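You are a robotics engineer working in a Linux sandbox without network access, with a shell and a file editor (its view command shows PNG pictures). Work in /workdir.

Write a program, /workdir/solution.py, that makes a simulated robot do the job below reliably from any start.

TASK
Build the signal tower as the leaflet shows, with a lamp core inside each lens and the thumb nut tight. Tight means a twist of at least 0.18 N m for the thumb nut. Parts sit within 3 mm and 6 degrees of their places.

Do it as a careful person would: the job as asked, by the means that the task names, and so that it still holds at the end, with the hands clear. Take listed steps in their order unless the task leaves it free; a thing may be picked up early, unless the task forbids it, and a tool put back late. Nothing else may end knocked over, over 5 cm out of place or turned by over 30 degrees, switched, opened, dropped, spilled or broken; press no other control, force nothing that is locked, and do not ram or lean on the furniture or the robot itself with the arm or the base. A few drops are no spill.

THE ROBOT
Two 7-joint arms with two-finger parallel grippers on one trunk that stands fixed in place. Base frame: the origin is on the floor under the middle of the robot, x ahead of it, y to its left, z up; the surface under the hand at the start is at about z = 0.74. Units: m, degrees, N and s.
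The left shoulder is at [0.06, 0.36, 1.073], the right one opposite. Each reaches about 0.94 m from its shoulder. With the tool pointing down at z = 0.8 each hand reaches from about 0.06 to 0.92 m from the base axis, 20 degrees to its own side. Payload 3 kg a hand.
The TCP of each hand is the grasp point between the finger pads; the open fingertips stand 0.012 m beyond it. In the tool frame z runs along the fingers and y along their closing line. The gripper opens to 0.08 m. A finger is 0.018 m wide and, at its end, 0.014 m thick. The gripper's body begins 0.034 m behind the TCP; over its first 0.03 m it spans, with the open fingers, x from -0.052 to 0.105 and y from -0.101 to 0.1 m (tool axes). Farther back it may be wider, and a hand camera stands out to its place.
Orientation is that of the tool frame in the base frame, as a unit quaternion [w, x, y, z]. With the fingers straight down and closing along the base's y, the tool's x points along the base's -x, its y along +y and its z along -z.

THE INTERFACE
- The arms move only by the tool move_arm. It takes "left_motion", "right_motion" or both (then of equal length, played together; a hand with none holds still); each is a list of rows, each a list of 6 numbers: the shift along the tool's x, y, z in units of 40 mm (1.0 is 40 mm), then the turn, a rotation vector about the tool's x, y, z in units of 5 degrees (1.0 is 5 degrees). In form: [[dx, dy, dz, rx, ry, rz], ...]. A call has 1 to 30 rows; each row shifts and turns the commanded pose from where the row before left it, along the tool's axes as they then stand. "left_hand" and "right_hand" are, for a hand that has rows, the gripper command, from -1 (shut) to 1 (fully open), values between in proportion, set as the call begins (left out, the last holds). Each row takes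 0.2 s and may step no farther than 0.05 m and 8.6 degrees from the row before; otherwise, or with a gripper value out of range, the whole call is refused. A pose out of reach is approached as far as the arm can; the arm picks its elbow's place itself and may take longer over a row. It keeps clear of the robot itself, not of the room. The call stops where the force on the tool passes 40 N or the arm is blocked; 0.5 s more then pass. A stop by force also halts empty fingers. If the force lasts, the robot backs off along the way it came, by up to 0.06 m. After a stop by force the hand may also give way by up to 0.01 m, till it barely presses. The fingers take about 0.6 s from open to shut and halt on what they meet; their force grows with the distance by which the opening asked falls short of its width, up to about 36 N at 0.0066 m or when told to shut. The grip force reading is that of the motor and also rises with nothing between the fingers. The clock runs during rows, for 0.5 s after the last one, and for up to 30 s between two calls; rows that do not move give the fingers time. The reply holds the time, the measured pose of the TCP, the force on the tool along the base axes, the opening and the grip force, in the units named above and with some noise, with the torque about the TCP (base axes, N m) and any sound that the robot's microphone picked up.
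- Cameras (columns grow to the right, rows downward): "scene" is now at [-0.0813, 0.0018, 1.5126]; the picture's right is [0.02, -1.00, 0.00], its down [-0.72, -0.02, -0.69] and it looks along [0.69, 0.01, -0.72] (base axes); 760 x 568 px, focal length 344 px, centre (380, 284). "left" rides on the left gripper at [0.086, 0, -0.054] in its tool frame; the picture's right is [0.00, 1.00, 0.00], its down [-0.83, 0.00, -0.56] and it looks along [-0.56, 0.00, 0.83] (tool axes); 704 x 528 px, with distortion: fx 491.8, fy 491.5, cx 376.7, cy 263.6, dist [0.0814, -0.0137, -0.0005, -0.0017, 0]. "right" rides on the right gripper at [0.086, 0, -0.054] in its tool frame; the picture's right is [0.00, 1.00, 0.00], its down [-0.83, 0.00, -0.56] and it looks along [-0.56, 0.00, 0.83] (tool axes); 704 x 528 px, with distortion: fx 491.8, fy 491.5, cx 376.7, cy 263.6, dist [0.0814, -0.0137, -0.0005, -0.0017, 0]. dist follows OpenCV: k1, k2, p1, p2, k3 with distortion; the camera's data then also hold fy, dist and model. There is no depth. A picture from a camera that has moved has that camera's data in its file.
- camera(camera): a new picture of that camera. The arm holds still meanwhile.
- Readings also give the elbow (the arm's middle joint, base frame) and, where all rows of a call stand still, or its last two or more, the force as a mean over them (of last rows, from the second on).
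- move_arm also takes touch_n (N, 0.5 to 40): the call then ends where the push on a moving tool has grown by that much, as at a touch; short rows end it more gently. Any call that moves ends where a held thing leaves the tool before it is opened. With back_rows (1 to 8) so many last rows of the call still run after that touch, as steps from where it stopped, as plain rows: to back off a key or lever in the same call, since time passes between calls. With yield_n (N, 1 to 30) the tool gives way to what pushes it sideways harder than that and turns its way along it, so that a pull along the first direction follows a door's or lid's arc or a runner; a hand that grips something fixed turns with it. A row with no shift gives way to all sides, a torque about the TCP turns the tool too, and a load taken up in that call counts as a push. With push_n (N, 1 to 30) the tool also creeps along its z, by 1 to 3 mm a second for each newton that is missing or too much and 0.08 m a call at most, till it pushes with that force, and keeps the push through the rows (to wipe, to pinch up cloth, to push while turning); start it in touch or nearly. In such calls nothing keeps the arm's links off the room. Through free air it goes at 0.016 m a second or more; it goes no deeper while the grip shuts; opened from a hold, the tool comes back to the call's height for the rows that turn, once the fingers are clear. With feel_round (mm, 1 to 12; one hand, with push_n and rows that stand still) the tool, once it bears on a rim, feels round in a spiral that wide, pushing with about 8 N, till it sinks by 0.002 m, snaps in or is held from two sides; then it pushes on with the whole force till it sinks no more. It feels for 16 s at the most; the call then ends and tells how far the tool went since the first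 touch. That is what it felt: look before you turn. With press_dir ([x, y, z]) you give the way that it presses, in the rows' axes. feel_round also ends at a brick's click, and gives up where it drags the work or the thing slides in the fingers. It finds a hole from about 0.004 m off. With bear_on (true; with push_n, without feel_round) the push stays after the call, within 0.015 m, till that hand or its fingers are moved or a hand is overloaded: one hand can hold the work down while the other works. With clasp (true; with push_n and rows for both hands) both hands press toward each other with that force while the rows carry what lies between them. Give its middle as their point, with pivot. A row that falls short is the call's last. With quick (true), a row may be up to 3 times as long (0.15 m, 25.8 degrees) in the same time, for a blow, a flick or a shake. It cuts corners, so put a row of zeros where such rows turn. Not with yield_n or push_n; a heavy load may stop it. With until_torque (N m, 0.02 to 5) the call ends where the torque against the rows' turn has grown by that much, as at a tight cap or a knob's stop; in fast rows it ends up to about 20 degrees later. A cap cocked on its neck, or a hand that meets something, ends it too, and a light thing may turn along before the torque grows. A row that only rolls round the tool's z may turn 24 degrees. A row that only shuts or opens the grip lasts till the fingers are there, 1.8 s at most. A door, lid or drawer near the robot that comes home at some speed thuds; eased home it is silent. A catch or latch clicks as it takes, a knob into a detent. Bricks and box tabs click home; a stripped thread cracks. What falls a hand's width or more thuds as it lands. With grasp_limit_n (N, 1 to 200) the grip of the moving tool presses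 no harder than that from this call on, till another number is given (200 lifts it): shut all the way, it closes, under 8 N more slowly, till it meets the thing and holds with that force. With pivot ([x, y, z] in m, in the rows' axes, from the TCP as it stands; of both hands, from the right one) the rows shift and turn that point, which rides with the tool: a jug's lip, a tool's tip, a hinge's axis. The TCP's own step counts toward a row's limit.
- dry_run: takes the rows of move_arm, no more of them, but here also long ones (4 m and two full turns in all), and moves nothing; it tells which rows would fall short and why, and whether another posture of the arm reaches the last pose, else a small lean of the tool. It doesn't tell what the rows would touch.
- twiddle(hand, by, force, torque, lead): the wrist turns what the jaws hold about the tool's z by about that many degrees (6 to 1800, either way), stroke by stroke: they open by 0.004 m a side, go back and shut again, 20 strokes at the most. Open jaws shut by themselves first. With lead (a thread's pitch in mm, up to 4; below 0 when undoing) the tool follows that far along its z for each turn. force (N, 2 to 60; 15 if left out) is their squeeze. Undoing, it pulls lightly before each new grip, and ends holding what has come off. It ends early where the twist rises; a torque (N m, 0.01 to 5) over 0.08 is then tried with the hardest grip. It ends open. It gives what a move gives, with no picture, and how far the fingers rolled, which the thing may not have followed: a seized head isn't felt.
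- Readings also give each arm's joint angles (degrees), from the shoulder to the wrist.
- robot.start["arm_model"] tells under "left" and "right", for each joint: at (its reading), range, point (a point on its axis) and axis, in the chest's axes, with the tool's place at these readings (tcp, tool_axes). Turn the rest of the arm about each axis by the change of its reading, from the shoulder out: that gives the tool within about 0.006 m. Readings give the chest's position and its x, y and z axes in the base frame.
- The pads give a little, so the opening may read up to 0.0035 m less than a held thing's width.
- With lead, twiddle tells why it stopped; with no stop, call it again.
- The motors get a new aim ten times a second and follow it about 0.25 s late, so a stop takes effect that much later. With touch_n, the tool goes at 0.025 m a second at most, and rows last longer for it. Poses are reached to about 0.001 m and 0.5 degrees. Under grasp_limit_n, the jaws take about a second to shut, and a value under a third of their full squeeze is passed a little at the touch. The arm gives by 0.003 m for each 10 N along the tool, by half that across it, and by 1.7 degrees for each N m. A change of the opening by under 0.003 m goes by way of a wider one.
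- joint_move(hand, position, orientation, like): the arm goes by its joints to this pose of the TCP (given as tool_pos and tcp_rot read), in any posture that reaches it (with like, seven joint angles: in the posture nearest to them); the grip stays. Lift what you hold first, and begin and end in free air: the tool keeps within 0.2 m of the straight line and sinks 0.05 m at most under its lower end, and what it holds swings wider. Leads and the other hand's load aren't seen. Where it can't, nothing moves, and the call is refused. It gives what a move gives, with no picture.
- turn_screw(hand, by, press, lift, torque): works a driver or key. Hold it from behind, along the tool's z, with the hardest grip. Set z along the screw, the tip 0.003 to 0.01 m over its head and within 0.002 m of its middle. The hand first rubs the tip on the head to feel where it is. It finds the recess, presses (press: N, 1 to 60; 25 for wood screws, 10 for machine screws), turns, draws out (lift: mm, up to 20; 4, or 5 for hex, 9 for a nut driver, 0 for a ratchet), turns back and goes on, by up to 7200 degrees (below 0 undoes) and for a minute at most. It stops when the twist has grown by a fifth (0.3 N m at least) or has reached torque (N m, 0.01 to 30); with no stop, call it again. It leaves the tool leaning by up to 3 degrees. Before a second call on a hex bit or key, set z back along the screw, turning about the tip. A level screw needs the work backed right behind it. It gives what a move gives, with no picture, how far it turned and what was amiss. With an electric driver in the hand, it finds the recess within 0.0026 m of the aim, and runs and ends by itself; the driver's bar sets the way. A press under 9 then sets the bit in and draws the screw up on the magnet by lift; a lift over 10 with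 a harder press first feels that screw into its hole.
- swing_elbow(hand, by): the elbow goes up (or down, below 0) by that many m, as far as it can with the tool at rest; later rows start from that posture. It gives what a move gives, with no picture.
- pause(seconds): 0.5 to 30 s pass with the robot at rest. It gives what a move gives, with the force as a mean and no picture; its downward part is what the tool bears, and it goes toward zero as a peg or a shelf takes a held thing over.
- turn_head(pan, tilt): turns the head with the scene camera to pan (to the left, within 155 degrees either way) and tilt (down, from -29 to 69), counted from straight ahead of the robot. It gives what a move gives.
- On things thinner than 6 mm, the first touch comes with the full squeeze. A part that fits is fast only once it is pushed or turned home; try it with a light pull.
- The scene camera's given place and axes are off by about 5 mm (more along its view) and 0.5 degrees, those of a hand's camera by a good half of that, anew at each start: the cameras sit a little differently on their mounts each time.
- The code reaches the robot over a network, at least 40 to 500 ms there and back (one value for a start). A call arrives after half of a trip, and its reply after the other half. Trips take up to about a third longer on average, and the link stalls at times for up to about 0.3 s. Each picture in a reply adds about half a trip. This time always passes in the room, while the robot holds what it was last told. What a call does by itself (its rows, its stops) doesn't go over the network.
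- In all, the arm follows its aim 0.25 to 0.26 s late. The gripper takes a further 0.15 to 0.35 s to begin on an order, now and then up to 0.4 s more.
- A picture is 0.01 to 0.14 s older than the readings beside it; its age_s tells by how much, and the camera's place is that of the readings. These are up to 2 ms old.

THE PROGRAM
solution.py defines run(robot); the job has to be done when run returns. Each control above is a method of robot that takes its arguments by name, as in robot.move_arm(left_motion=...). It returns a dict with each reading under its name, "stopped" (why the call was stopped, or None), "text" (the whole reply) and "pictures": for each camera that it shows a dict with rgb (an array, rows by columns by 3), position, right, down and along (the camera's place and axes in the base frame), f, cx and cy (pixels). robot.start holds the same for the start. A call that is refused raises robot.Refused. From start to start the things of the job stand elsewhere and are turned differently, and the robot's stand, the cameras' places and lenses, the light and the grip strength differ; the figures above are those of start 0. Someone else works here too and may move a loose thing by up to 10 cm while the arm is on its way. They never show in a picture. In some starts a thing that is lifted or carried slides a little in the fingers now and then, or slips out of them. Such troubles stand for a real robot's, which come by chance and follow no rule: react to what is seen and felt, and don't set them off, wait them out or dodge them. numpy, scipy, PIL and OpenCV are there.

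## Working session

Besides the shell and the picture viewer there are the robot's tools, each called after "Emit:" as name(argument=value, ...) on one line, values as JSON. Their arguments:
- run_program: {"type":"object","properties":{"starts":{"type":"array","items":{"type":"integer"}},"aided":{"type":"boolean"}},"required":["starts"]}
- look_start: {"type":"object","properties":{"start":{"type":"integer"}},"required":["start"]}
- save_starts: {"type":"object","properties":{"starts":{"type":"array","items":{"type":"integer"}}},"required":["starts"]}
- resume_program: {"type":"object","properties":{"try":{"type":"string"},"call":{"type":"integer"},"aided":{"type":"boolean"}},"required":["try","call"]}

Start 0 reads:
time: 0.0
left_tool_pos: [0.6068, 0.3027, 1.1039]
left_tcp_rot: [0.0, 0.0, 1.0, 0.0]
left_contact_force: [0.3, -0.1, -0.6]
left_torque: [-0.01, 0.03, -0.01]
left_finger_gap: 0.0801
left_grasp_force: 0.1
left_joint angles: [1.4, -0.9, 4.6, 114.7, 0.1, 66.2, 6.0]
left_elbow: [0.1398, 0.3512, 1.3921]
right_tool_pos: [0.4983, -0.2105, 1.1583]
right_tcp_rot: [0.0, 0.0, 1.0, 0.0]
right_contact_force: [0.8, 0.3, -0.4]
right_torque: [0.0, 0.01, 0.0]
right_finger_gap: 0.0801
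right_grasp_force: 0.0
right_joint angles: [9.1, -17.7, 8.6, 124.5, 2.7, 73.0, 16.5]
right_elbow: [0.0414, -0.3524, 1.3995]
chest position: [-0.0002, -0.0001, 1.0731]
chest axes: [[1.0, 0.0004, 0.0], [-0.0004, 1.0, 0.0], [0.0, 0.0, 1.0]]
head pan, tilt: [1.2, 46.3]
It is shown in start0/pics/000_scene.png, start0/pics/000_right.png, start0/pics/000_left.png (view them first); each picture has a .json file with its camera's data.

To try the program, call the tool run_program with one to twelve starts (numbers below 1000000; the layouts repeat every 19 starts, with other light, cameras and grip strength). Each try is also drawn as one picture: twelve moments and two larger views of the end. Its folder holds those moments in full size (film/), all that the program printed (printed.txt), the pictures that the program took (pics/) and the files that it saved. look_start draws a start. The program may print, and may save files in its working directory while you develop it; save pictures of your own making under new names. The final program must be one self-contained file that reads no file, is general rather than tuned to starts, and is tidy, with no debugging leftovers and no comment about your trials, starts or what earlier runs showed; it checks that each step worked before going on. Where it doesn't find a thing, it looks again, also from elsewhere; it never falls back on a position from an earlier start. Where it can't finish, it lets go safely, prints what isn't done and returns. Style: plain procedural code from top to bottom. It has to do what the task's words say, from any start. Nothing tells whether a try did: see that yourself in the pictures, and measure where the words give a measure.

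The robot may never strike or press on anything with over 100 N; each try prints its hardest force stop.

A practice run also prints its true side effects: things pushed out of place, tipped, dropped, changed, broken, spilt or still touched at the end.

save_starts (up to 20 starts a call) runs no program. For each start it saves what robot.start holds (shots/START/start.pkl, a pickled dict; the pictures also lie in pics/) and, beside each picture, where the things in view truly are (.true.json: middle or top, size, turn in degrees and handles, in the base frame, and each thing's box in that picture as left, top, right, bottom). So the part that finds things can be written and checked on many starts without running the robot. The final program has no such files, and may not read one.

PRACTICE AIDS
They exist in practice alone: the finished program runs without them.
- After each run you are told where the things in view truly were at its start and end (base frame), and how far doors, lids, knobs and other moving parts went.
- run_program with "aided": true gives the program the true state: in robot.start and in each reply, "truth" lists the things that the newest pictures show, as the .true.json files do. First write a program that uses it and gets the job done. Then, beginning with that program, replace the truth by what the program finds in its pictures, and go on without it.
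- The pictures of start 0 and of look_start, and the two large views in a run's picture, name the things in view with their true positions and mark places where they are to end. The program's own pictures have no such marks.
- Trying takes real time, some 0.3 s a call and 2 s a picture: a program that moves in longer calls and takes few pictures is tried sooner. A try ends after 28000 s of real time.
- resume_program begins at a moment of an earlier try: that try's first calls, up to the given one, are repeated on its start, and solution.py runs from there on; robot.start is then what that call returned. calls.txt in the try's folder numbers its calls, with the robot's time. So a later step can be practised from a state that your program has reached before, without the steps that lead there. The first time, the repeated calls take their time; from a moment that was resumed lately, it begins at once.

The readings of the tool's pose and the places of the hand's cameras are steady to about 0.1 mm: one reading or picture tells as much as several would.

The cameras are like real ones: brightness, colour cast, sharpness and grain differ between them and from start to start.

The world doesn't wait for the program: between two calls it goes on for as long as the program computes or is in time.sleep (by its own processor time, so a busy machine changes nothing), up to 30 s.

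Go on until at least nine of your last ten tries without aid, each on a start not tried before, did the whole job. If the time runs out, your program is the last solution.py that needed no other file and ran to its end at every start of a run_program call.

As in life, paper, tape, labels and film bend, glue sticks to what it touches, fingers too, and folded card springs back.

```bash
cd /workdir; ls -laR . | head -50; cat start0/pics/*.json; nproc; free -g; python3 -V
```

```text
.:
total 16
drwxr-xr-x  4 agent agent 4096 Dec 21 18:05 .
drwxr-xr-x 22 root  root  4096 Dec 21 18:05 ..
drwxr-xr-x  2 agent agent 4096 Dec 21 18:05 pics
drwxr-xr-x  3 agent agent 4096 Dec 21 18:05 start0

./pics:
total 8
drwxr-xr-x 2 agent agent 4096 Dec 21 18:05 .
drwxr-xr-x 4 agent agent 4096 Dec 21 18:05 ..

./start0:
total 12
drwxr-xr-x 3 agent agent 4096 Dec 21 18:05 .
drwxr-xr-x 4 agent agent 4096 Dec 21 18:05 ..
drwxr-xr-x 2 agent agent 4096 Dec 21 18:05 pics

./start0/pics:
total 1424
drwxr-xr-x 2 agent agent   4096 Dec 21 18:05 .
drwxr-xr-x 3 agent agent   4096 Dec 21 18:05 ..
-rw-r--r-- 1 agent agent    273 Jan  1  1970 000_left.json
-rw-r--r-- 1 agent agent 461189 Jan  1  1970 000_left.png
-rw-r--r-- 1 agent agent    272 Jan  1  1970 000_right.json
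-rw-r--r-- 1 agent agent 419868 Jan  1  1970 000_right.png
-rw-r--r-- 1 agent agent    198 Jan  1  1970 000_scene.json
-rw-r--r-- 1 agent agent 552946 Jan  1  1970 000_scene.png
{"position": [0.5208, 0.3024, 1.1583], "right": [-0.0003, 1.0, -0.0], "down": [0.8267, 0.0003, 0.5627], "along": [0.5627, 0.0001, -0.8267], "f": 491.8, "cx": 376.7, "cy": 263.6, "fy": 491.5, "dist": [0.0814, -0.0137, -0.0005, -0.0017, 0], "model": "radial", "age_s": 0.034}{"position": [0.4116, -0.21, 1.2122], "right": [-0.0003, 1.0, -0.0003], "down": [0.8269, 0.0003, 0.5624], "along": [0.5624, -0.0, -0.8269], "f": 491.8, "cx": 376.7, "cy": 263.6, "fy": 491.5, "dist": [0.0814, -0.0137, -0.0005, -0.0017, 0], "model": "radial", "age_s": 0.03}{"position": [-0.0813, 0.0018, 1.5126], "right": [0.0218, -0.9998, 0.0], "down": [-0.7232, -0.0158, -0.6905], "along": [0.6903, 0.015, -0.7234], "f": 344.5, "cx": 380.0, "cy": 284.0, "age_s": 0.039}2
               total        used        free      shared  buff/cache   available
Mem:               3           0           3           0           0           3
Swap:              0           0           0
Python 3.13.15
```

View /workdir/start0/pics/000_scene.png

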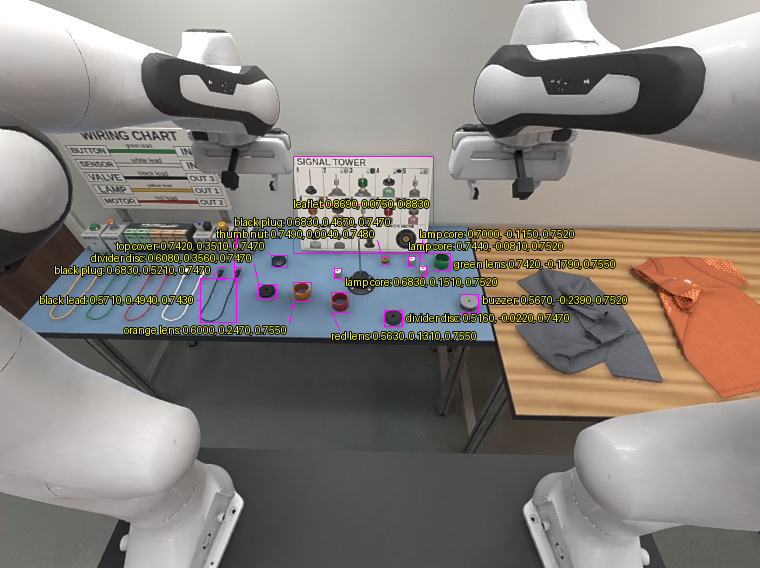

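View /workdir/start0/pics/000_right.png

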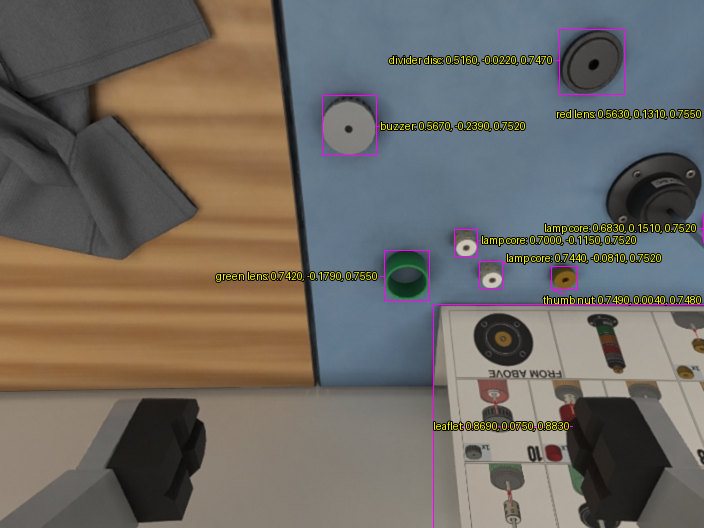

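View /workdir/start0/pics/000_left.png

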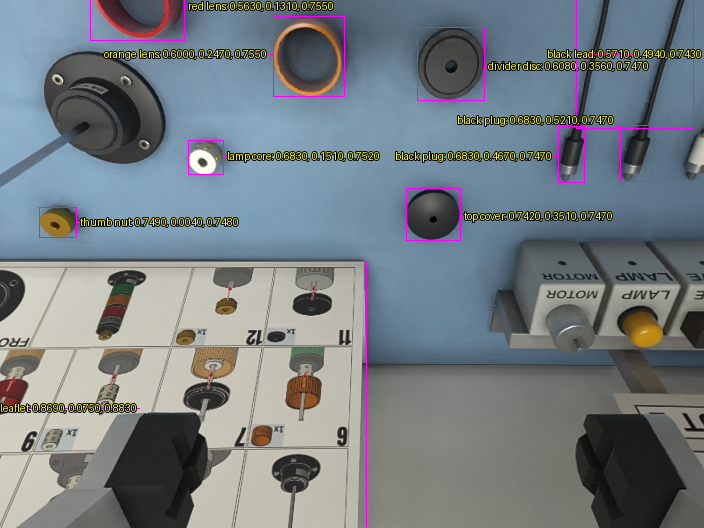

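Emit:
save_starts(starts=[0,1,2,3,4,5,6,7,8,9,10,11,12,13,14,15,16,17,18])

```text
shots/0: start.pkl, pics/000_scene.true.json, pics/000_right.true.json, pics/000_left.true.json
shots/1: start.pkl, pics/000_scene.true.json, pics/000_right.true.json, pics/000_left.true.json
shots/2: start.pkl, pics/000_scene.true.json, pics/000_right.true.json, pics/000_left.true.json
shots/3: start.pkl, pics/000_scene.true.json, pics/000_right.true.json, pics/000_left.true.json
shots/4: start.pkl, pics/000_scene.true.json, pics/000_right.true.json, pics/000_left.true.json
shots/5: start.pkl, pics/000_scene.true.json, pics/000_right.true.json, pics/000_left.true.json
shots/6: start.pkl, pics/000_scene.true.json, pics/000_right.true.json, pics/000_left.true.json
shots/7: start.pkl, pics/000_scene.true.json, pics/000_right.true.json, pics/000_left.true.json
shots/8: start.pkl, pics/000_scene.true.json, pics/000_right.true.json, pics/000_left.true.json
shots/9: start.pkl, pics/000_scene.true.json, pics/000_right.true.json, pics/000_left.true.json
shots/10: start.pkl, pics/000_scene.true.json, pics/000_right.true.json, pics/000_left.true.json
shots/11: start.pkl, pics/000_scene.true.json, pics/000_right.true.json, pics/000_left.true.json
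shots/12: start.pkl, pics/000_scene.true.json, pics/000_right.true.json, pics/000_left.true.json
shots/13: start.pkl, pics/000_scene.true.json, pics/000_right.true.json, pics/000_left.true.json
shots/14: start.pkl, pics/000_scene.true.json, pics/000_right.true.json, pics/000_left.true.json
shots/15: start.pkl, pics/000_scene.true.json, pics/000_right.true.json, pics/000_left.true.json
shots/16: start.pkl, pics/000_scene.true.json, pics/000_right.true.json, pics/000_left.true.json
shots/17: start.pkl, pics/000_scene.true.json, pics/000_right.true.json, pics/000_left.true.json
shots/18: start.pkl, pics/000_scene.true.json, pics/000_right.true.json, pics/000_left.true.json
```

```bash
cd /workdir; ls -R shots/0; cat shots/0/pics/000_scene.true.json; echo; python3 -c "
import pickle
s=pickle.load(open('shots/0/start.pkl','rb'))
for k,v in s.items():
    if k=='pictures':
        for c,p in v.items(): print(c,{a:(b if a!='rgb' else b.shape) for a,b in p.items()})
    else: print(k,repr(v))
"; pip list 2>/dev/null
```

```text
shots/0:
pics
start.pkl

shots/0/pics:
000_left.json
000_left.png
000_left.true.json
000_right.json
000_right.png
000_right.true.json
000_scene.json
000_scene.png
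000_scene.true.json
{"time_s": 0.0, "things": [{"name": "lamp core", "centre": [0.744, -0.081, 0.752], "size": [0.022, 0.022, 0.023], "yaw": -97.0, "tilt": 0, "foot_top_z": [0.74, 0.763], "box": [408, 256, 415, 266]}, {"name": "green lens", "centre": [0.742, -0.179, 0.755], "size": [0.05, 0.05, 0.03], "yaw": -166.0, "tilt": 0, "foot_top_z": [0.74, 0.77], "box": [433, 253, 450, 270]}, {"name": "divider disc", "centre": [0.516, -0.022, 0.747], "size": [0.051, 0.051, 0.014], "yaw": 69.0, "tilt": 0, "foot_top_z": [0.74, 0.754], "box": [384, 310, 402, 326]}, {"name": "lamp core", "centre": [0.683, 0.151, 0.752], "size": [0.022, 0.022, 0.023], "yaw": -84.0, "tilt": 0, "foot_top_z": [0.74, 0.763], "box": [334, 268, 341, 278]}, {"name": "orange lens", "centre": [0.6, 0.247, 0.755], "size": [0.05, 0.05, 0.03], "yaw": 71.0, "tilt": 0, "foot_top_z": [0.74, 0.77], "box": [293, 282, 311, 301]}, {"name": "divider disc", "centre": [0.608, 0.356, 0.747], "size": [0.051, 0.051, 0.014], "yaw": 28.0, "tilt": 0, "foot_top_z": [0.74, 0.754], "box": [258, 284, 276, 298]}, {"name": "lamp core", "centre": [0.7, -0.115, 0.752], "size": [0.022, 0.022, 0.023], "yaw": 169.0, "tilt": 0, "foot_top_z": [0.74, 0.763], "box": [419, 266, 426, 276]}, {"name": "red lens", "centre": [0.563, 0.131, 0.755], "size": [0.05, 0.05, 0.03], "yaw": -158.0, "tilt": 0, "foot_top_z": [0.74, 0.77], "box": [331, 292, 349, 312]}, {"name": "buzzer", "centre": [0.567, -0.239, 0.752], "size": [0.05, 0.05, 0.025], "yaw": -88.0, "tilt": 0, "foot_top_z": [0.74, 0.765], "box": [459, 294, 478, 312]}, {"name": "top cover", "centre": [0.742, 0.351, 0.747], "size": [0.05, 0.05, 0.014], "yaw": -153.0, "tilt": 0, "foot_top_z": [0.74, 0.754], "box": [271, 255, 287, 267]}, {"name": "thumb nut", "centre": [0.749, 0.004, 0.748], "size": [0.026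, 0.026, 0.016], "yaw": 0.0, "tilt": 0, "foot_top_z": [0.74, 0.756], "box": [381, 256, 389, 264]}, {"name": "black plug", "centre": [0.683, 0.467, 0.747], "size": [0.015, 0.015, 0.05], "yaw": -90.0, "tilt": 90, "foot_top_z": [0.74, 0.755], "box": [234, 267, 241, 278]}, {"name": "black lead", "centre": [0.571, 0.494, 0.743], "corners": [[0.506, 0.519, 0.742], [0.502, 0.473, 0.742], [0.66, 0.467, 0.747], [0.66, 0.521, 0.747]], "top_z": 0.747, "box": [200, 278, 236, 322]}, {"name": "black plug", "centre": [0.683, 0.521, 0.747], "size": [0.015, 0.015, 0.05], "yaw": -90.0, "tilt": 90, "foot_top_z": [0.74, 0.755], "box": [217, 267, 225, 279]}, {"name": "leaflet", "centre": [0.869, 0.075, 0.883], "size": [0.42, 0.145, 0.287], "yaw": -90.0, "tilt": 0, "foot_top_z": [0.74, 1.027], "box": [293, 156, 433, 253]}]}
stopped None
text 'time: 0.0\nleft_tool_pos: [0.6068, 0.3027, 1.1039]\nleft_tcp_rot: [0.0, 0.0, 1.0, 0.0]\nleft_contact_force: [0.3, -0.1, -0.6]\nleft_torque: [-0.01, 0.03, -0.01]\nleft_finger_gap: 0.0801\nleft_grasp_force: 0.1\nleft_joint angles: [1.4, -0.9, 4.6, 114.7, 0.1, 66.2, 6.0]\nleft_elbow: [0.1398, 0.3512, 1.3921]\nright_tool_pos: [0.4983, -0.2105, 1.1583]\nright_tcp_rot: [0.0, 0.0, 1.0, 0.0]\nright_contact_force: [0.8, 0.3, -0.4]\nright_torque: [0.0, 0.01, 0.0]\nright_finger_gap: 0.0801\nright_grasp_force: 0.0\nright_joint angles: [9.1, -17.7, 8.6, 124.5, 2.7, 73.0, 16.5]\nright_elbow: [0.0414, -0.3524, 1.3995]\nchest position: [-0.0002, -0.0001, 1.0731]\nchest axes: [[1.0, 0.0004, 0.0], [-0.0004, 1.0, 0.0], [0.0, 0.0, 1.0]]\nhead pan, tilt: [1.2, 46.3]'
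time 0.0
left_tool_pos [0.6068, 0.3027, 1.1039]
left_tcp_rot [0.0, 0.0, 1.0, 0.0]
left_contact_force [0.3, -0.1, -0.6]
left_torque [-0.01, 0.03, -0.01]
left_finger_gap 0.0801
left_grasp_force 0.1
left_joint angles [1.4, -0.9, 4.6, 114.7, 0.1, 66.2, 6.0]
left_elbow [0.1398, 0.3512, 1.3921]
right_tool_pos [0.4983, -0.2105, 1.1583]
right_tcp_rot [0.0, 0.0, 1.0, 0.0]
right_contact_force [0.8, 0.3, -0.4]
right_torque [0.0, 0.01, 0.0]
right_finger_gap 0.0801
right_grasp_force 0.0
right_joint angles [9.1, -17.7, 8.6, 124.5, 2.7, 73.0, 16.5]
right_elbow [0.0414, -0.3524, 1.3995]
chest position [-0.0002, -0.0001, 1.0731]
chest axes [[1.0, 0.0004, 0.0], [-0.0004, 1.0, 0.0], [0.0, 0.0, 1.0]]
head pan, tilt [1.2, 46.3]
scene {'position': array([-0.0813,  0.0018,  1.5126]), 'right': array([ 0.0218, -0.9998,  0.    ]), 'down': array([-0.7232, -0.0158, -0.6905]), 'along': array([ 0.6903,  0.015 , -0.7234]), 'f': 344.5, 'cx': 380.0, 'cy': 284.0, 'age_s': 0.039, 'rgb': (568, 760, 3)}
right {'position': array([ 0.4116, -0.21  ,  1.2122]), 'right': array([-3.e-04,  1.e+00, -3.e-04]), 'down': array([8.269e-01, 3.000e-04, 5.624e-01]), 'along': array([ 0.5624, -0.    , -0.8269]), 'f': 491.8, 'cx': 376.7, 'cy': 263.6, 'fy': 491.5, 'dist': array([ 0.0814, -0.0137, -0.0005, -0.0017,  0.    ]), 'model': 'radial', 'age_s': 0.03, 'rgb': (528, 704, 3)}
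left {'position': array([0.5208, 0.3024, 1.1583]), 'right': array([-3.e-04,  1.e+00, -0.e+00]), 'down': array([8.267e-01, 3.000e-04, 5.627e-01]), 'along': array([ 5.627e-01,  1.000e-04, -8.267e-01]), 'f': 491.8, 'cx': 376.7, 'cy': 263.6, 'fy': 491.5, 'dist': array([ 0.0814, -0.0137, -0.0005, -0.0017,  0.    ]), 'model': 'radial', 'age_s': 0.034, 'rgb': (528, 704, 3)}
arm_model {'left': {'at': [1.38, -0.93, 4.6, 114.73, 0.08, 66.19, 5.98], 'range': [[-164.0, 164.0], [-99.0, 99.0], [-164.0, 164.0], [6.0, 174.0], [-164.0, 164.0], [-33.0, 179.0], [-209.0, 119.0]], 'point': [[0.06, 0.36, 0.0], [0.06, 0.36, 0.0], [0.0549, 0.3601, 0.316], [0.1369, 0.3515, 0.3173], [0.5195, 0.3116, 0.2378], [0.5195, 0.3116, 0.2378], [0.607, 0.3024, 0.1308]], 'axis': [[0.0, 0.0, -1.0], [0.0241, 0.9997, 0.0], [0.0162, -0.0004, -0.9999], [0.1042, 0.9946, 0.0013], [-0.91, 0.0948, 0.4037], [0.1037, 0.9946, 0.0001], [-0.0001, -0.0001, 1.0]], 'slides': [False, False, False, False, False, False, False], 'tcp': [0.607, 0.3024, 0.0308], 'tool_axes': [[-1.0, -0.0005, -0.0001], [-0.0005, 1.0, 0.0001], [0.0001, 0.0001, -1.0]]}, 'right': {'at': [9.07, -17.73, 8.64, 124.53, 2.74, 73.03, 16.48], 'range': [[-164.0, 164.0], [-99.0, 99.0], [-164.0, 164.0], [6.0, 174.0], [-164.0, 164.0], [-33.0, 179.0], [-209.0, 119.0]], 'point': [[0.06, -0.36, 0.0], [0.06, -0.36, 0.0], [-0.035, -0.3752, 0.301], [0.0397, -0.3507, 0.3258], [0.4138, -0.2357, 0.2925], [0.4138, -0.2357, 0.2925], [0.4982, -0.2107, 0.1855]], 'axis': [[0.0, 0.0, 1.0], [-0.1577, 0.9875, 0.0], [-0.3007, -0.048, 0.9525], [-0.2972, 0.9537, -0.0457], [0.917, 0.2717, -0.292], [-0.2841, 0.9588, 0.0001], [-0.0001, 0.0, -1.0]], 'slides': [False, False, False, False, False, False, False], 'tcp': [0.4982, -0.2107, 0.0855], 'tool_axes': [[-1.0, -0.0004, 0.0001], [-0.0004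, 1.0, 0.0], [-0.0001, 0.0, -1.0]]}}
```

```bash
cd /workdir; pip list 2>/dev/null; python3 -c "import cv2, numpy, scipy; print(cv2.__version__, numpy.__version__, scipy.__version__)"; which gcc g++ cc; python3 -c "
import pickle, json, numpy as np, cv2
ims=[]
for i in range(19):
    s=pickle.load(open(f'shots/{i}/start.pkl','rb'))
    print(i, s['left_tool_pos'], s['right_tool_pos'], s['chest position'], s['head pan, tilt'], s['pictures']['scene']['position'], s['pictures']['scene']['f'], s['pictures']['left']['f'], s['pictures']['left']['cx'], s['pictures']['left']['cy'])
    T={}
    for c in ['scene','left','right']:
        for t in json.load(open(f'shots/{i}/pics/000_{c}.true.json'))['things']:
            T[(t['name'],tuple(t['centre']))]=t
    print('   ', '; '.join(f\"{k[0]} {k[1][0]:.2f},{k[1][1]:.2f}\"+(f' z{k[1][2]} yaw{T[k].get(\"yaw\")} {T[k].get(\"size\")}' if k[0]=='leaflet' else '') for k in sorted(T)))
    ims.append(s['pictures']['scene']['rgb'][110:380,140:640,::-1])
ims.append(ims[0]*0)
for j in range(2):
    rows=[np.hstack(ims[j*10+r*2:j*10+r*2+2]) for r in range(5)]
    cv2.imwrite(f'/tmp/m{j}.png',np.vstack(rows))
"
```

```text
4.12.0 2.3.5 1.16.1
0 [0.6068, 0.3027, 1.1039] [0.4983, -0.2105, 1.1583] [-0.0002, -0.0001, 1.0731] [1.2, 46.3] [-0.0813  0.0018  1.5126] 344.5 491.8 376.7 263.6
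    black lead 0.57,0.49; black plug 0.68,0.47; black plug 0.68,0.52; buzzer 0.57,-0.24; divider disc 0.52,-0.02; divider disc 0.61,0.36; green lens 0.74,-0.18; lamp core 0.68,0.15; lamp core 0.70,-0.12; lamp core 0.74,-0.08; leaflet 0.87,0.07 z0.883 yaw-90.0 [0.42, 0.145, 0.287]; orange lens 0.60,0.25; red lens 0.56,0.13; thumb nut 0.75,0.00; top cover 0.74,0.35
1 [0.5005, 0.2736, 1.1089] [0.5193, -0.1395, 1.0715] [0.0001, 0.0001, 1.0731] [3.7, 43.3] [-0.0789  0.0054  1.517 ] 297.1 491.8 376.7 263.6
    buzzer 0.71,-0.05; divider disc 0.62,0.01; divider disc 0.64,0.31; green lens 0.83,-0.10; lamp core 0.71,0.39; lamp core 0.72,0.05; lamp core 0.81,0.38; orange lens 0.62,0.09; red lens 0.83,0.02; thumb nut 0.83,0.28; top cover 0.81,0.21
2 [0.587, 0.1639, 1.1428] [0.5924, -0.2866, 1.1178] [0.0, -0.0, 1.0727] [-7.0, 46.8] [-0.0824 -0.0101  1.512 ] 287.9 491.8 376.7 263.6
    buzzer 0.66,0.09; divider disc 0.54,-0.26; divider disc 0.72,0.19; green lens 0.73,-0.26; lamp core 0.52,0.02; lamp core 0.57,-0.19; lamp core 0.74,0.03; orange lens 0.60,0.27; red lens 0.72,-0.17; thumb nut 0.59,-0.35; top cover 0.58,-0.09
3 [0.4784, 0.2562, 1.1277] [0.6773, -0.1476, 1.0733] [-0.0001, 0.0001, 1.0729] [10.9, 46.6] [-0.0831  0.0156  1.5122] 298.8 491.8 376.7 263.6
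    buzzer 0.69,-0.11; divider disc 0.58,-0.17; divider disc 0.66,0.40; green lens 0.60,0.02; lamp core 0.59,0.18; lamp core 0.73,0.25; lamp core 0.87,0.35; leaflet 0.92,0.07 z0.883 yaw-90.0 [0.42, 0.145, 0.287]; orange lens 0.73,0.32; red lens 0.77,0.17; thumb nut 0.59,-0.07; top cover 0.66,0.22
4 [0.5685, 0.3455, 1.1141] [0.5376, -0.1762, 1.1187] [-0.0001, -0.0001, 1.0731] [5.1, 44.8] [-0.0803  0.0074  1.5149] 289.6 491.8 376.7 263.6
    black lead 0.62,0.54; black plug 0.73,0.52; buzzer 0.62,-0.05; divider disc 0.58,-0.18; divider disc 0.72,0.44; green lens 0.76,0.01; lamp core 0.60,0.24; lamp core 0.72,0.37; lamp core 0.78,0.08; orange lens 0.69,0.28; red lens 0.61,0.14; thumb nut 0.55,0.06; top cover 0.59,0.43
5 [0.5053, 0.2342, 1.1015] [0.5374, -0.2078, 1.0974] [-0.0002, 0.0, 1.073] [-6.9, 48.6] [-0.084  -0.0096  1.5093] 293.6 491.8 376.7 263.6
    black lead 0.57,0.44; black plug 0.68,0.42; buzzer 0.64,-0.15; divider disc 0.52,0.07; divider disc 0.52,-0.18; green lens 0.69,-0.06; lamp core 0.61,-0.04; lamp core 0.71,0.18; lamp core 0.73,0.05; orange lens 0.52,0.23; red lens 0.61,-0.26; thumb nut 0.68,0.12; top cover 0.87,0.28
6 [0.4759, 0.2675, 1.1711] [0.636, -0.1573, 1.1492] [-0.0001, -0.0001, 1.073] [10.1, 47.0] [-0.0832  0.0145  1.5117] 347.5 491.8 376.7 263.6
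    buzzer 0.51,-0.07; divider disc 0.51,0.11; divider disc 0.56,0.01; green lens 0.67,-0.13; lamp core 0.62,0.04; lamp core 0.68,0.33; lamp core 0.85,0.38; orange lens 0.69,0.45; red lens 0.66,0.27; thumb nut 0.76,-0.12; top cover 0.56,0.27
7 [0.6284, 0.2497, 1.1616] [0.5562, -0.217, 1.1] [0.0, -0.0003, 1.0729] [-0.8, 47.1] [-8.2000e-02 -1.2000e-03  1.5116e+00] 294.9 491.8 376.7 263.6
    buzzer 0.61,-0.05; divider disc 0.61,-0.17; divider disc 0.61,0.30; green lens 0.50,-0.11; lamp core 0.50,0.34; lamp core 0.68,0.21; lamp core 0.73,0.03; leaflet 0.85,0.13 z0.883 yaw-93.0 [0.42, 0.145, 0.287]; orange lens 0.50,0.09; red lens 0.61,-0.28; thumb nut 0.71,-0.18; top cover 0.61,0.16
8 [0.5278, 0.3998, 1.1394] [0.6494, -0.1736, 1.1047] [0.0001, -0.0001, 1.0731] [8.8, 47.1] [-0.0829  0.0126  1.5116] 345.6 491.8 376.7 263.6
    black lead 0.57,0.59; buzzer 0.56,-0.07; divider disc 0.58,0.36; divider disc 0.64,-0.10; green lens 0.57,0.14; lamp core 0.49,0.08; lamp core 0.67,0.32; lamp core 0.72,0.25; orange lens 0.77,0.49; red lens 0.65,0.04; thumb nut 0.68,-0.02; top cover 0.60,0.26
9 [0.4476, 0.3928, 1.0678] [0.5888, -0.0747, 1.1197] [0.0001, -0.0001, 1.0729] [12.7, 36.2] [-0.0759  0.0197  1.5279] 373.1 491.8 376.7 263.6
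    black lead 0.62,0.54; black plug 0.73,0.52; buzzer 0.78,0.20; divider disc 0.56,0.35; divider disc 0.71,0.02; green lens 0.68,-0.10; lamp core 0.57,-0.04; lamp core 0.61,0.42; lamp core 0.76,0.36; orange lens 0.60,0.27; red lens 0.80,0.06; thumb nut 0.56,0.13; top cover 0.63,0.15
10 [0.6064, 0.2016, 1.0889] [0.5029, -0.2427, 1.0811] [-0.0, 0.0002, 1.073] [2.7, 45.5] [-0.0807  0.0039  1.5138] 311.3 491.8 376.7 263.6
    black lead 0.57,0.39; black plug 0.68,0.37; black plug 0.68,0.42; buzzer 0.59,0.08; divider disc 0.69,0.07; divider disc 0.73,-0.21; green lens 0.63,-0.15; lamp core 0.54,-0.12; lamp core 0.54,-0.20; lamp core 0.56,0.30; leaflet 0.88,-0.02 z0.883 yaw-90.0 [0.42, 0.145, 0.287]; orange lens 0.55,0.19; red lens 0.54,-0.01; thumb nut 0.73,-0.01; top cover 0.67,0.19; white plug 0.68,0.47
11 [0.5696, 0.3934, 1.0914] [0.6631, -0.1479, 1.1728] [-0.0, 0.0001, 1.0731] [12.7, 45.1] [-0.0823  0.0185  1.5145] 350.6 491.8 376.7 263.6
    black lead 0.62,0.59; black plug 0.73,0.62; black plug 0.73,0.57; buzzer 0.59,-0.03; divider disc 0.66,0.07; divider disc 0.66,-0.11; green lens 0.78,0.24; lamp core 0.56,0.26; lamp core 0.74,0.32; lamp core 0.79,0.17; orange lens 0.78,0.43; red lens 0.71,-0.02; thumb nut 0.63,0.27; top cover 0.67,0.34
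12 [0.6467, 0.192, 1.1458] [0.4841, -0.3148, 1.1503] [0.0, 0.0, 1.0729] [-5.1, 46.0] [-0.0814 -0.0075  1.513 ] 394.4 491.8 376.7 263.6
    black lead 0.57,0.29; black plug 0.68,0.27; black plug 0.68,0.32; buzzer 0.63,-0.27; divider disc 0.54,-0.13; divider disc 0.74,-0.14; green lens 0.71,-0.35; lamp core 0.60,-0.01; lamp core 0.74,-0.07; lamp core 0.74,0.19; orange lens 0.54,0.02; red lens 0.54,-0.34; thumb nut 0.71,-0.22; top cover 0.67,0.11; white plug 0.68,0.38
13 [0.4958, 0.2693, 1.0846] [0.6418, -0.1759, 1.0787] [-0.0, -0.0, 1.0731] [8.8, 45.4] [-0.0815  0.0127  1.514 ] 328.5 491.8 376.7 263.6
    black lead 0.57,0.54; buzzer 0.69,-0.02; divider disc 0.56,-0.00; divider disc 0.74,0.16; green lens 0.51,0.12; lamp core 0.52,0.20; lamp core 0.58,0.09; lamp core 0.68,0.28; leaflet 0.87,0.11 z0.883 yaw-90.0 [0.42, 0.145, 0.287]; orange lens 0.52,0.40; red lens 0.52,0.27; thumb nut 0.70,-0.14; top cover 0.62,0.20
14 [0.3819, 0.371, 1.098] [0.4844, -0.0275, 1.1729] [0.0, -0.0, 1.0731] [7.7, 43.7] [-0.0799  0.0113  1.5165] 318.0 491.8 376.7 263.6
    buzzer 0.60,-0.11; divider disc 0.64,0.32; divider disc 0.75,0.30; green lens 0.69,0.04; lamp core 0.60,0.40; lamp core 0.76,0.21; lamp core 0.78,0.43; orange lens 0.56,0.18; red lens 0.69,-0.19; thumb nut 0.68,0.21; top cover 0.61,0.46
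15 [0.571, 0.3562, 1.1266] [0.5295, -0.1747, 1.1205] [-0.0001, 0.0002, 1.073] [-3.1, 46.8] [-0.0819 -0.0044  1.512 ] 321.4 491.8 376.7 263.6
    black lead 0.57,0.49; black plug 0.68,0.47; black plug 0.68,0.52; buzzer 0.51,-0.25; divider disc 0.50,0.17; divider disc 0.74,0.14; green lens 0.61,-0.17; lamp core 0.49,0.31; lamp core 0.50,0.02; lamp core 0.74,0.07; orange lens 0.73,0.24; red lens 0.70,-0.22; thumb nut 0.72,-0.01; top cover 0.57,0.26
16 [0.5706, 0.3348, 1.0955] [0.5185, -0.2202, 1.1021] [-0.0001, -0.0, 1.0729] [3.0, 46.9] [-0.0819  0.0042  1.5118] 364.5 491.8 376.7 263.6
    black lead 0.57,0.49; black plug 0.68,0.47; black plug 0.68,0.52; buzzer 0.50,-0.22; divider disc 0.53,0.10; divider disc 0.64,0.17; green lens 0.53,-0.07; lamp core 0.52,0.02; lamp core 0.54,0.19; lamp core 0.73,0.17; orange lens 0.69,0.26; red lens 0.62,-0.03; thumb nut 0.70,-0.06; top cover 0.58,0.32; white lead 0.57,0.60; white plug 0.68,0.57
17 [0.4156, 0.3728, 1.1677] [0.5266, -0.0868, 1.1747] [-0.0001, -0.0, 1.0729] [15.4, 48.3] [-0.086   0.0215  1.5099] 346.1 491.8 376.7 263.6
    buzzer 0.52,-0.14; divider disc 0.54,0.30; divider disc 0.72,0.15; green lens 0.74,-0.12; lamp core 0.52,0.49; lamp core 0.63,0.29; lamp core 0.71,0.45; orange lens 0.62,0.36; red lens 0.52,0.05; thumb nut 0.73,-0.00; top cover 0.57,0.22
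18 [0.6194, 0.3023, 1.1224] [0.63, -0.2111, 1.1437] [-0.0001, -0.0001, 1.073] [9.9, 47.0] [-0.0831  0.0141  1.5117] 307.6 491.8 376.7 263.6
    black plug 0.68,0.52; buzzer 0.65,-0.08; divider disc 0.54,-0.07; divider disc 0.80,0.33; green lens 0.72,0.04; lamp core 0.50,0.12; lamp core 0.68,0.32; lamp core 0.74,0.47; leaflet 0.85,0.02 z0.883 yaw-89.0 [0.42, 0.145, 0.287]; orange lens 0.68,0.23; red lens 0.51,0.05; thumb nut 0.73,-0.17; top cover 0.57,0.24which: no gcc in (/usr/local/sbin:/usr/local/bin:/usr/sbin:/usr/bin:/sbin:/bin)
which: no g++ in (/usr/local/sbin:/usr/local/bin:/usr/sbin:/usr/bin:/sbin:/bin)
which: no cc in (/usr/local/sbin:/usr/local/bin:/usr/sbin:/usr/bin:/sbin:/bin)
```

View /tmp/m0.png

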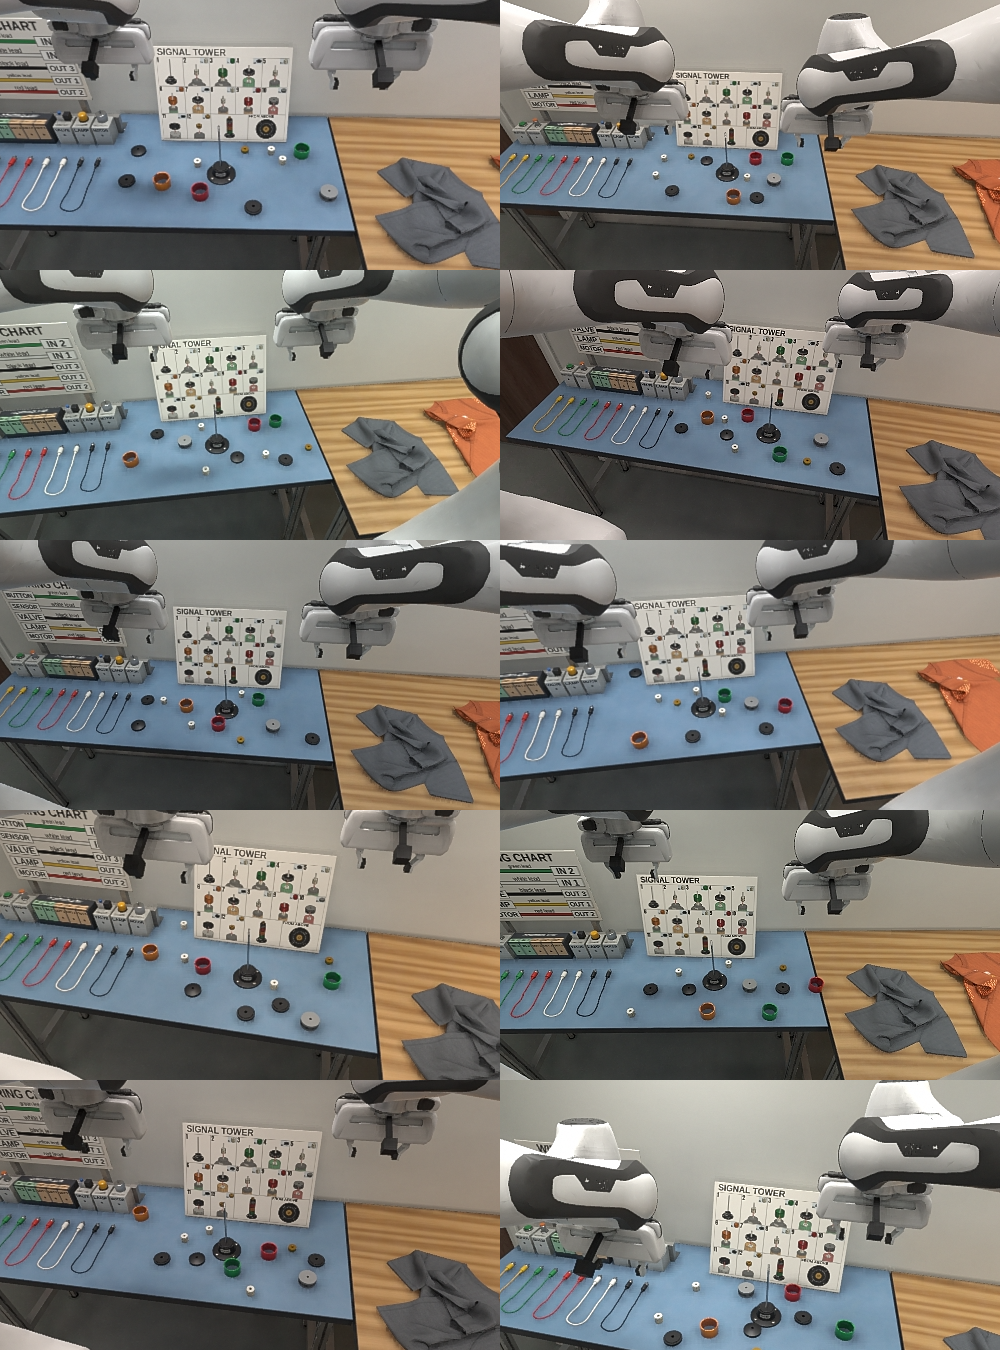

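View /tmp/m1.png

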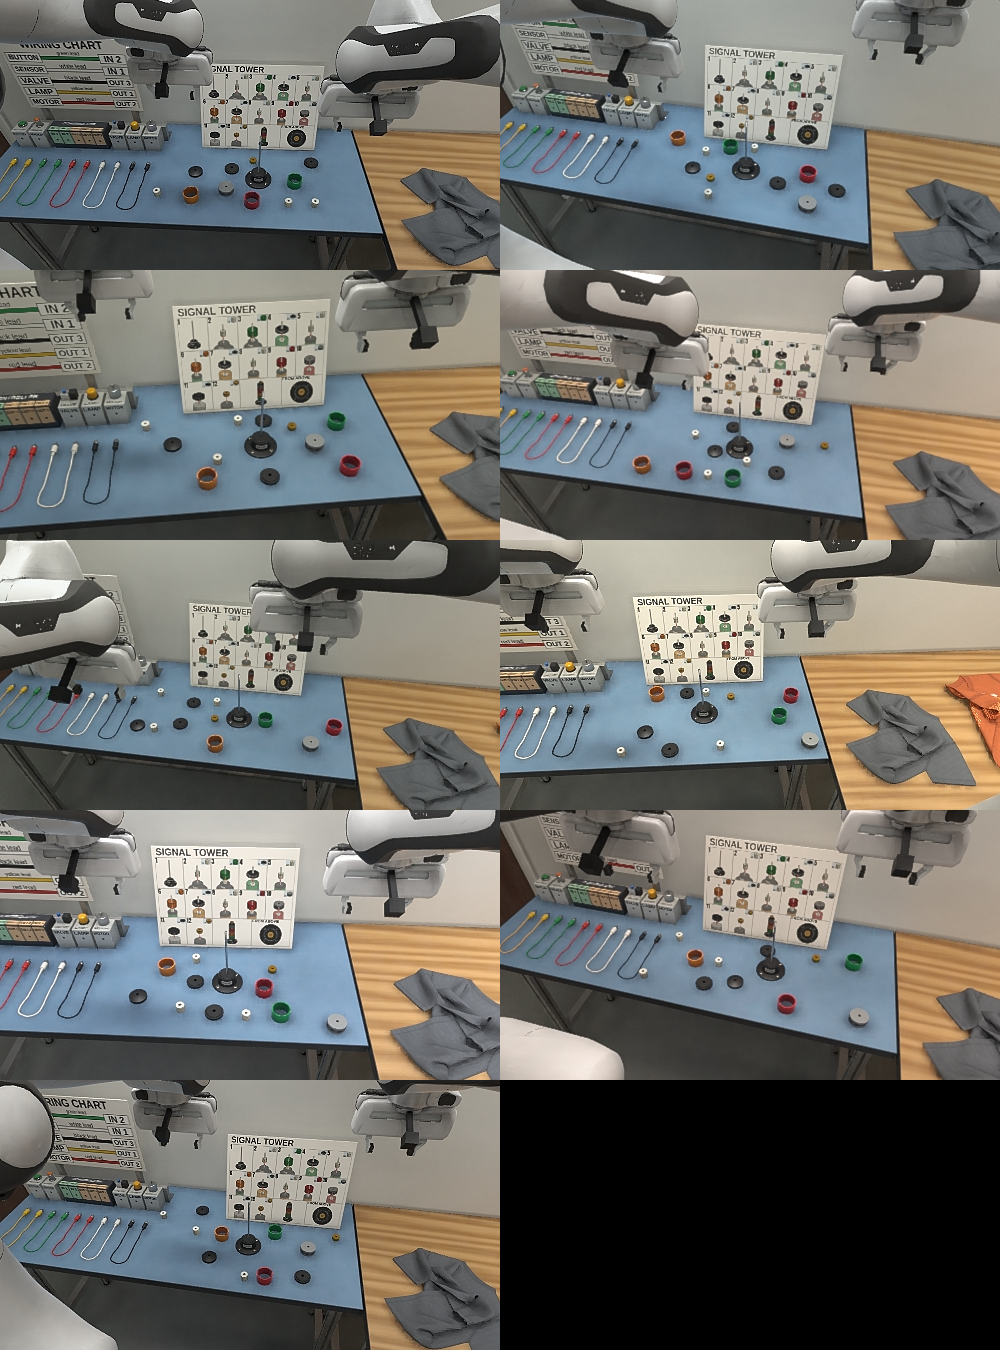

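```bash
mkdir -p /workdir/dev; cd /workdir; cat > dev/base.py <<'EOF'
import math, json, pickle
import numpy as np, cv2
from scipy.spatial.transform import Rotation as Rot

DOWN = np.array([[-1.,0,0],[0,1,0],[0,0,-1]])
S = {}
def quat_R(q): return Rot.from_quat([q[1],q[2],q[3],q[0]]).as_matrix()
def Rz(a): return Rot.from_euler('z',a,degrees=True).as_matrix()
def Ry(a): return Rot.from_euler('y',a,degrees=True).as_matrix()
def Rx(a): return Rot.from_euler('x',a,degrees=True).as_matrix()
def note(r):
    S['last']=r
    return r
def pose(h):
    r=S['last']; return np.array(r[h+'_tool_pos']), quat_R(r[h+'_tcp_rot'])
def rows_to(p0,R0,p1,R1,step=0.045,ang=8.0,nmin=1):
    rv=Rot.from_matrix(R0.T@R1).as_rotvec()
    n=max(nmin,int(math.ceil(np.linalg.norm(p1-p0)/step)),int(math.ceil(np.degrees(np.linalg.norm(rv))/ang)))
    rows=[]
    for i in range(n):
        R=R0@Rot.from_rotvec(rv*i/n).as_matrix()
        rows.append([*(R.T@(p1-p0)/n/0.04),*(np.degrees(rv)/n/5)])
    return [[float(x) for x in r] for r in rows]
def go(robot,h,p,R,grip=None,step=0.045,still=0,**kw):
    p0,R0=pose(h)
    rows=rows_to(p0,R0,np.array(p,float),R,step)+[[0.]*6]*still
    while rows:
        a={h+'_motion':rows[:30]}; rows=rows[30:]
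        if grip is not None: a[h+'_hand']=grip
        r=note(robot.move_arm(**a,**kw))
        if r['stopped']: print('stopped',r['stopped']); break
    p1,R1=pose(h)
    print('go',h,np.round(p,4),'err',np.round((p1-p)*1000,1),np.round(np.degrees(Rot.from_matrix(R1@R.T).as_rotvec()),2),'t',r['time'],list(r['pictures']) if r.get('pictures') else None, r[h+'_joint angles'])
    return r
EOF
cat dev/base.py > solution.py; cat >> solution.py <<'EOF'
def run(robot):
    note(robot.start)
    print(robot.start.get('truth'))
    go(robot,'left',[0.5,0.42,1.12],DOWN)
    r=go(robot,'right',[0.60,0.075,1.06],Ry(-25)@DOWN)
    print(r['text'])
    r=robot.camera(camera='right'); print(r['text'])
    for y in (0.17,-0.02):
        go(robot,'right',[0.72,y,1.05],Ry(-25)@DOWN)
        robot.camera(camera='right')
        go(robot,'right',[0.72,y,0.93],Ry(-25)@DOWN) if y<0 else go(robot,'right',[0.72,y,1.0],Ry(-25)@DOWN)
        robot.camera(camera='right')
        go(robot,'right',[0.72,y,1.05],Ry(-25)@DOWN)
    go(robot,'right',[0.62,0.07,1.02],DOWN)
    robot.camera(camera='right')
    go(robot,'right',[0.50,0.07,1.02],DOWN)
    go(robot,'right',[0.50,0.07,0.92],Ry(-25)@DOWN)
    robot.camera(camera='right')
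    go(robot,'right',[0.516,-0.022,0.92],DOWN)
    go(robot,'right',[0.516,-0.022,0.80],DOWN)
    robot.camera(camera='right')
    go(robot,'right',[0.567,-0.239,0.82],DOWN)
    robot.camera(camera='right')
    go(robot,'right',[0.72,-0.12,0.82],DOWN)
    robot.camera(camera='right')
    go(robot,'right',[0.6,-0.2,1.0],DOWN)
    robot.camera(camera='scene')
EOF
```

```text
(no output)
```

Emit:
run_program(starts=[0], aided=true)

```text
start 0: the program ran to its end; ended at 35 s after 27 calls; force stops 0; side effects: none; picture: runs/002_start0/film.png
truly, at the start (base frame, m): lamp core middle [0.744, -0.081, 0.752], turned -97.0 degrees; green lens middle [0.742, -0.179, 0.755], turned -166.0 degrees; divider disc middle [0.516, -0.022, 0.747], turned 69.0 degrees; lamp core middle [0.683, 0.151, 0.752], turned -84.0 degrees; orange lens middle [0.6, 0.247, 0.755], turned 71.0 degrees; divider disc middle [0.608, 0.356, 0.747], turned 28.0 degrees; lamp core middle [0.7, -0.115, 0.752], turned 169.0 degrees; red lens middle [0.563, 0.131, 0.755], turned -158.0 degrees; buzzer middle [0.567, -0.239, 0.752], turned -88.0 degrees; top cover middle [0.742, 0.351, 0.747], turned -153.0 degrees; thumb nut middle [0.749, 0.004, 0.748], turned 0.0 degrees; black plug middle [0.683, 0.467, 0.747], turned -90.0 degrees; black lead middle [0.571, 0.494, 0.743]; black plug middle [0.683, 0.521, 0.747], turned -90.0 degrees; leaflet middle [0.869, 0.075, 0.883], turned -90.0 degrees
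truly, at the end (base frame, m): lamp core middle [0.744, -0.081, 0.752], turned -97.0 degrees; green lens middle [0.742, -0.179, 0.755], turned -166.0 degrees; divider disc middle [0.516, -0.022, 0.747], turned 69.0 degrees; lamp core middle [0.683, 0.151, 0.752], turned -84.0 degrees; orange lens middle [0.6, 0.247, 0.755], turned 71.0 degrees; divider disc middle [0.608, 0.356, 0.747], turned 28.0 degrees; lamp core middle [0.7, -0.115, 0.752], turned 169.0 degrees; red lens middle [0.563, 0.131, 0.755], turned -158.0 degrees; buzzer middle [0.567, -0.239, 0.752], turned -88.0 degrees; top cover middle [0.742, 0.351, 0.747], turned -153.0 degrees; thumb nut middle [0.749, 0.004, 0.748], turned 0.0 degrees; black lead middle [0.571, 0.494, 0.743]; leaflet middle [0.869, 0.075, 0.883], turned -90.0 degrees; black plug middle [0.683, 0.467, 0.747], turned -90.0 degrees; white lead middle [0.571, 0.602, 0.743]; grey t-shirt middle [0.515, -0.542, 0.75]
 1.0, 0.0]
left_contact_force: [0.5, -0.8, -0.2]
left_torque: [0.02, -0.03, 0.03]
left_finger_gap: 0.0801
left_grasp_force: 0.0
left_joint angles: [-4.6, -20.4, -3.3, 132.5, -1.3, 67.9, -7.2]
left_elbow: [0.0281, 0.3619, 1.3978]
right_tool_pos: [0.5996, 0.0735, 1.0596]
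right_tcp_rot: [0.215, 0.002, 0.977, -0.002]
right_contact_force: [0.8, 0.1, 0.0]
right_torque: [-0.02, 0.01, 0.04]
right_finger_gap: 0.0801
right_grasp_force: 0.0
right_joint angles: [23.0, 18.4, 20.6, 102.4, -32.6, 45.9, 61.9]
right_elbow: [0.213, -0.2668, 1.348]
right joints allow a turn about the tool's z of: [60.0, -280.0]
chest position: [-0.0003, -0.0003, 1.0731]
chest axes: [[1.0, 0.0, 0.0001], [0.0, 1.0, 0.0002], [-0.0001, -0.0002, 1.0]]
head pan, tilt: [1.2, 46.3]
taken
go right [0.72 0.17 1.05] err [-2.4  0.8  0.8] [0.26 0.18 0.41] t 6.7 None [33.9, 54.3, 17.4, 45.8, -33.5, 64.8, 51.8]
go right [0.72 0.17 1.  ] err [-0.2  1.7  1.9] [-0.09 -0.54 -0.14] t 8.5 None [33.9, 55.7, 15.8, 50.2, -34.8, 59.2, 54.9]
go right [0.72 0.17 1.05] err [ 3.4 -1.5 -0.2] [-0.11  0.18 -0.02] t 10.4 None [34.8, 56.4, 16.2, 42.0, -32.8, 66.2, 51.0]
go right [ 0.72 -0.02  1.05] err [-0.9 -0.6 -2.5] [ 0.09 -0.07  0.14] t 12.3 None [12.5, 26.4, 19.3, 93.7, -30.4, 42.3, 47.5]
go right [ 0.72 -0.02  0.93] err [-0.1  0.8  3.5] [-0.11  0.04 -0.02] t 14.6 None [16.0, 35.1, 13.9, 96.3, -37.4, 31.7, 55.0]
go right [ 0.72 -0.02  1.05] err [-0.4  0.3 -0.5] [-0.09  0.04 -0.14] t 16.6 None [13.7, 26.4, 18.0, 93.1, -29.5, 42.9, 47.1]
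go right [0.62 0.07 1.02] err [ 1.   3.  -0.5] [ 0.11 -0.23  0.34] t 18.3 None [17.1, 34.1, 27.2, 81.3, -16.0, 68.2, 45.9]
go right [0.5  0.07 1.02] err [ 0.6 -1.7  0.2] [ 0.34  0.23 -0.23] t 20.5 None [15.2, 16.2, 31.3, 107.7, -9.4, 58.6, 50.5]
go right [0.5  0.07 0.92] err [-1.6 -0.2  1.1] [-0.34  0.18 -0.07] t 22.2 None [27.9, 19.0, 18.3, 121.9, -49.4, 31.2, 85.6]
go right [ 0.516 -0.022  0.92 ] err [ 1.1 -0.4 -1.5] [0.34 0.23 0.23] t 24.5 None [8.0, 17.3, 28.8, 122.8, -11.7, 42.4, 44.1]
go right [ 0.516 -0.022  0.8  ] err [-0.3  1.1  2. ] [-0.11 -0.34  0.  ] t 26.1 None [12.8, 31.8, 22.5, 122.0, -24.2, 30.2, 53.4]
go right [ 0.567 -0.239  0.82 ] err [-4.5  1.8 -0.9] [ 0.   -0.11 -0.23] t 28.9 None [-9.5, 22.9, 21.3, 133.1, -18.5, 26.5, 27.1]
go right [ 0.72 -0.12  0.82] err [ 3.4 -5.  -0.2] [-0.23  0.23 -0.23] t 31.3 None [3.3, 47.8, 19.8, 87.9, -19.9, 48.0, 30.7]
go right [ 0.6 -0.2  1. ] err [-0.9 -1.9 -1.3] [ 0.11 -0.23  0.34] t 34.0 None [-9.9, 7.7, 26.9, 121.1, -4.3, 51.9, 19.0]
```

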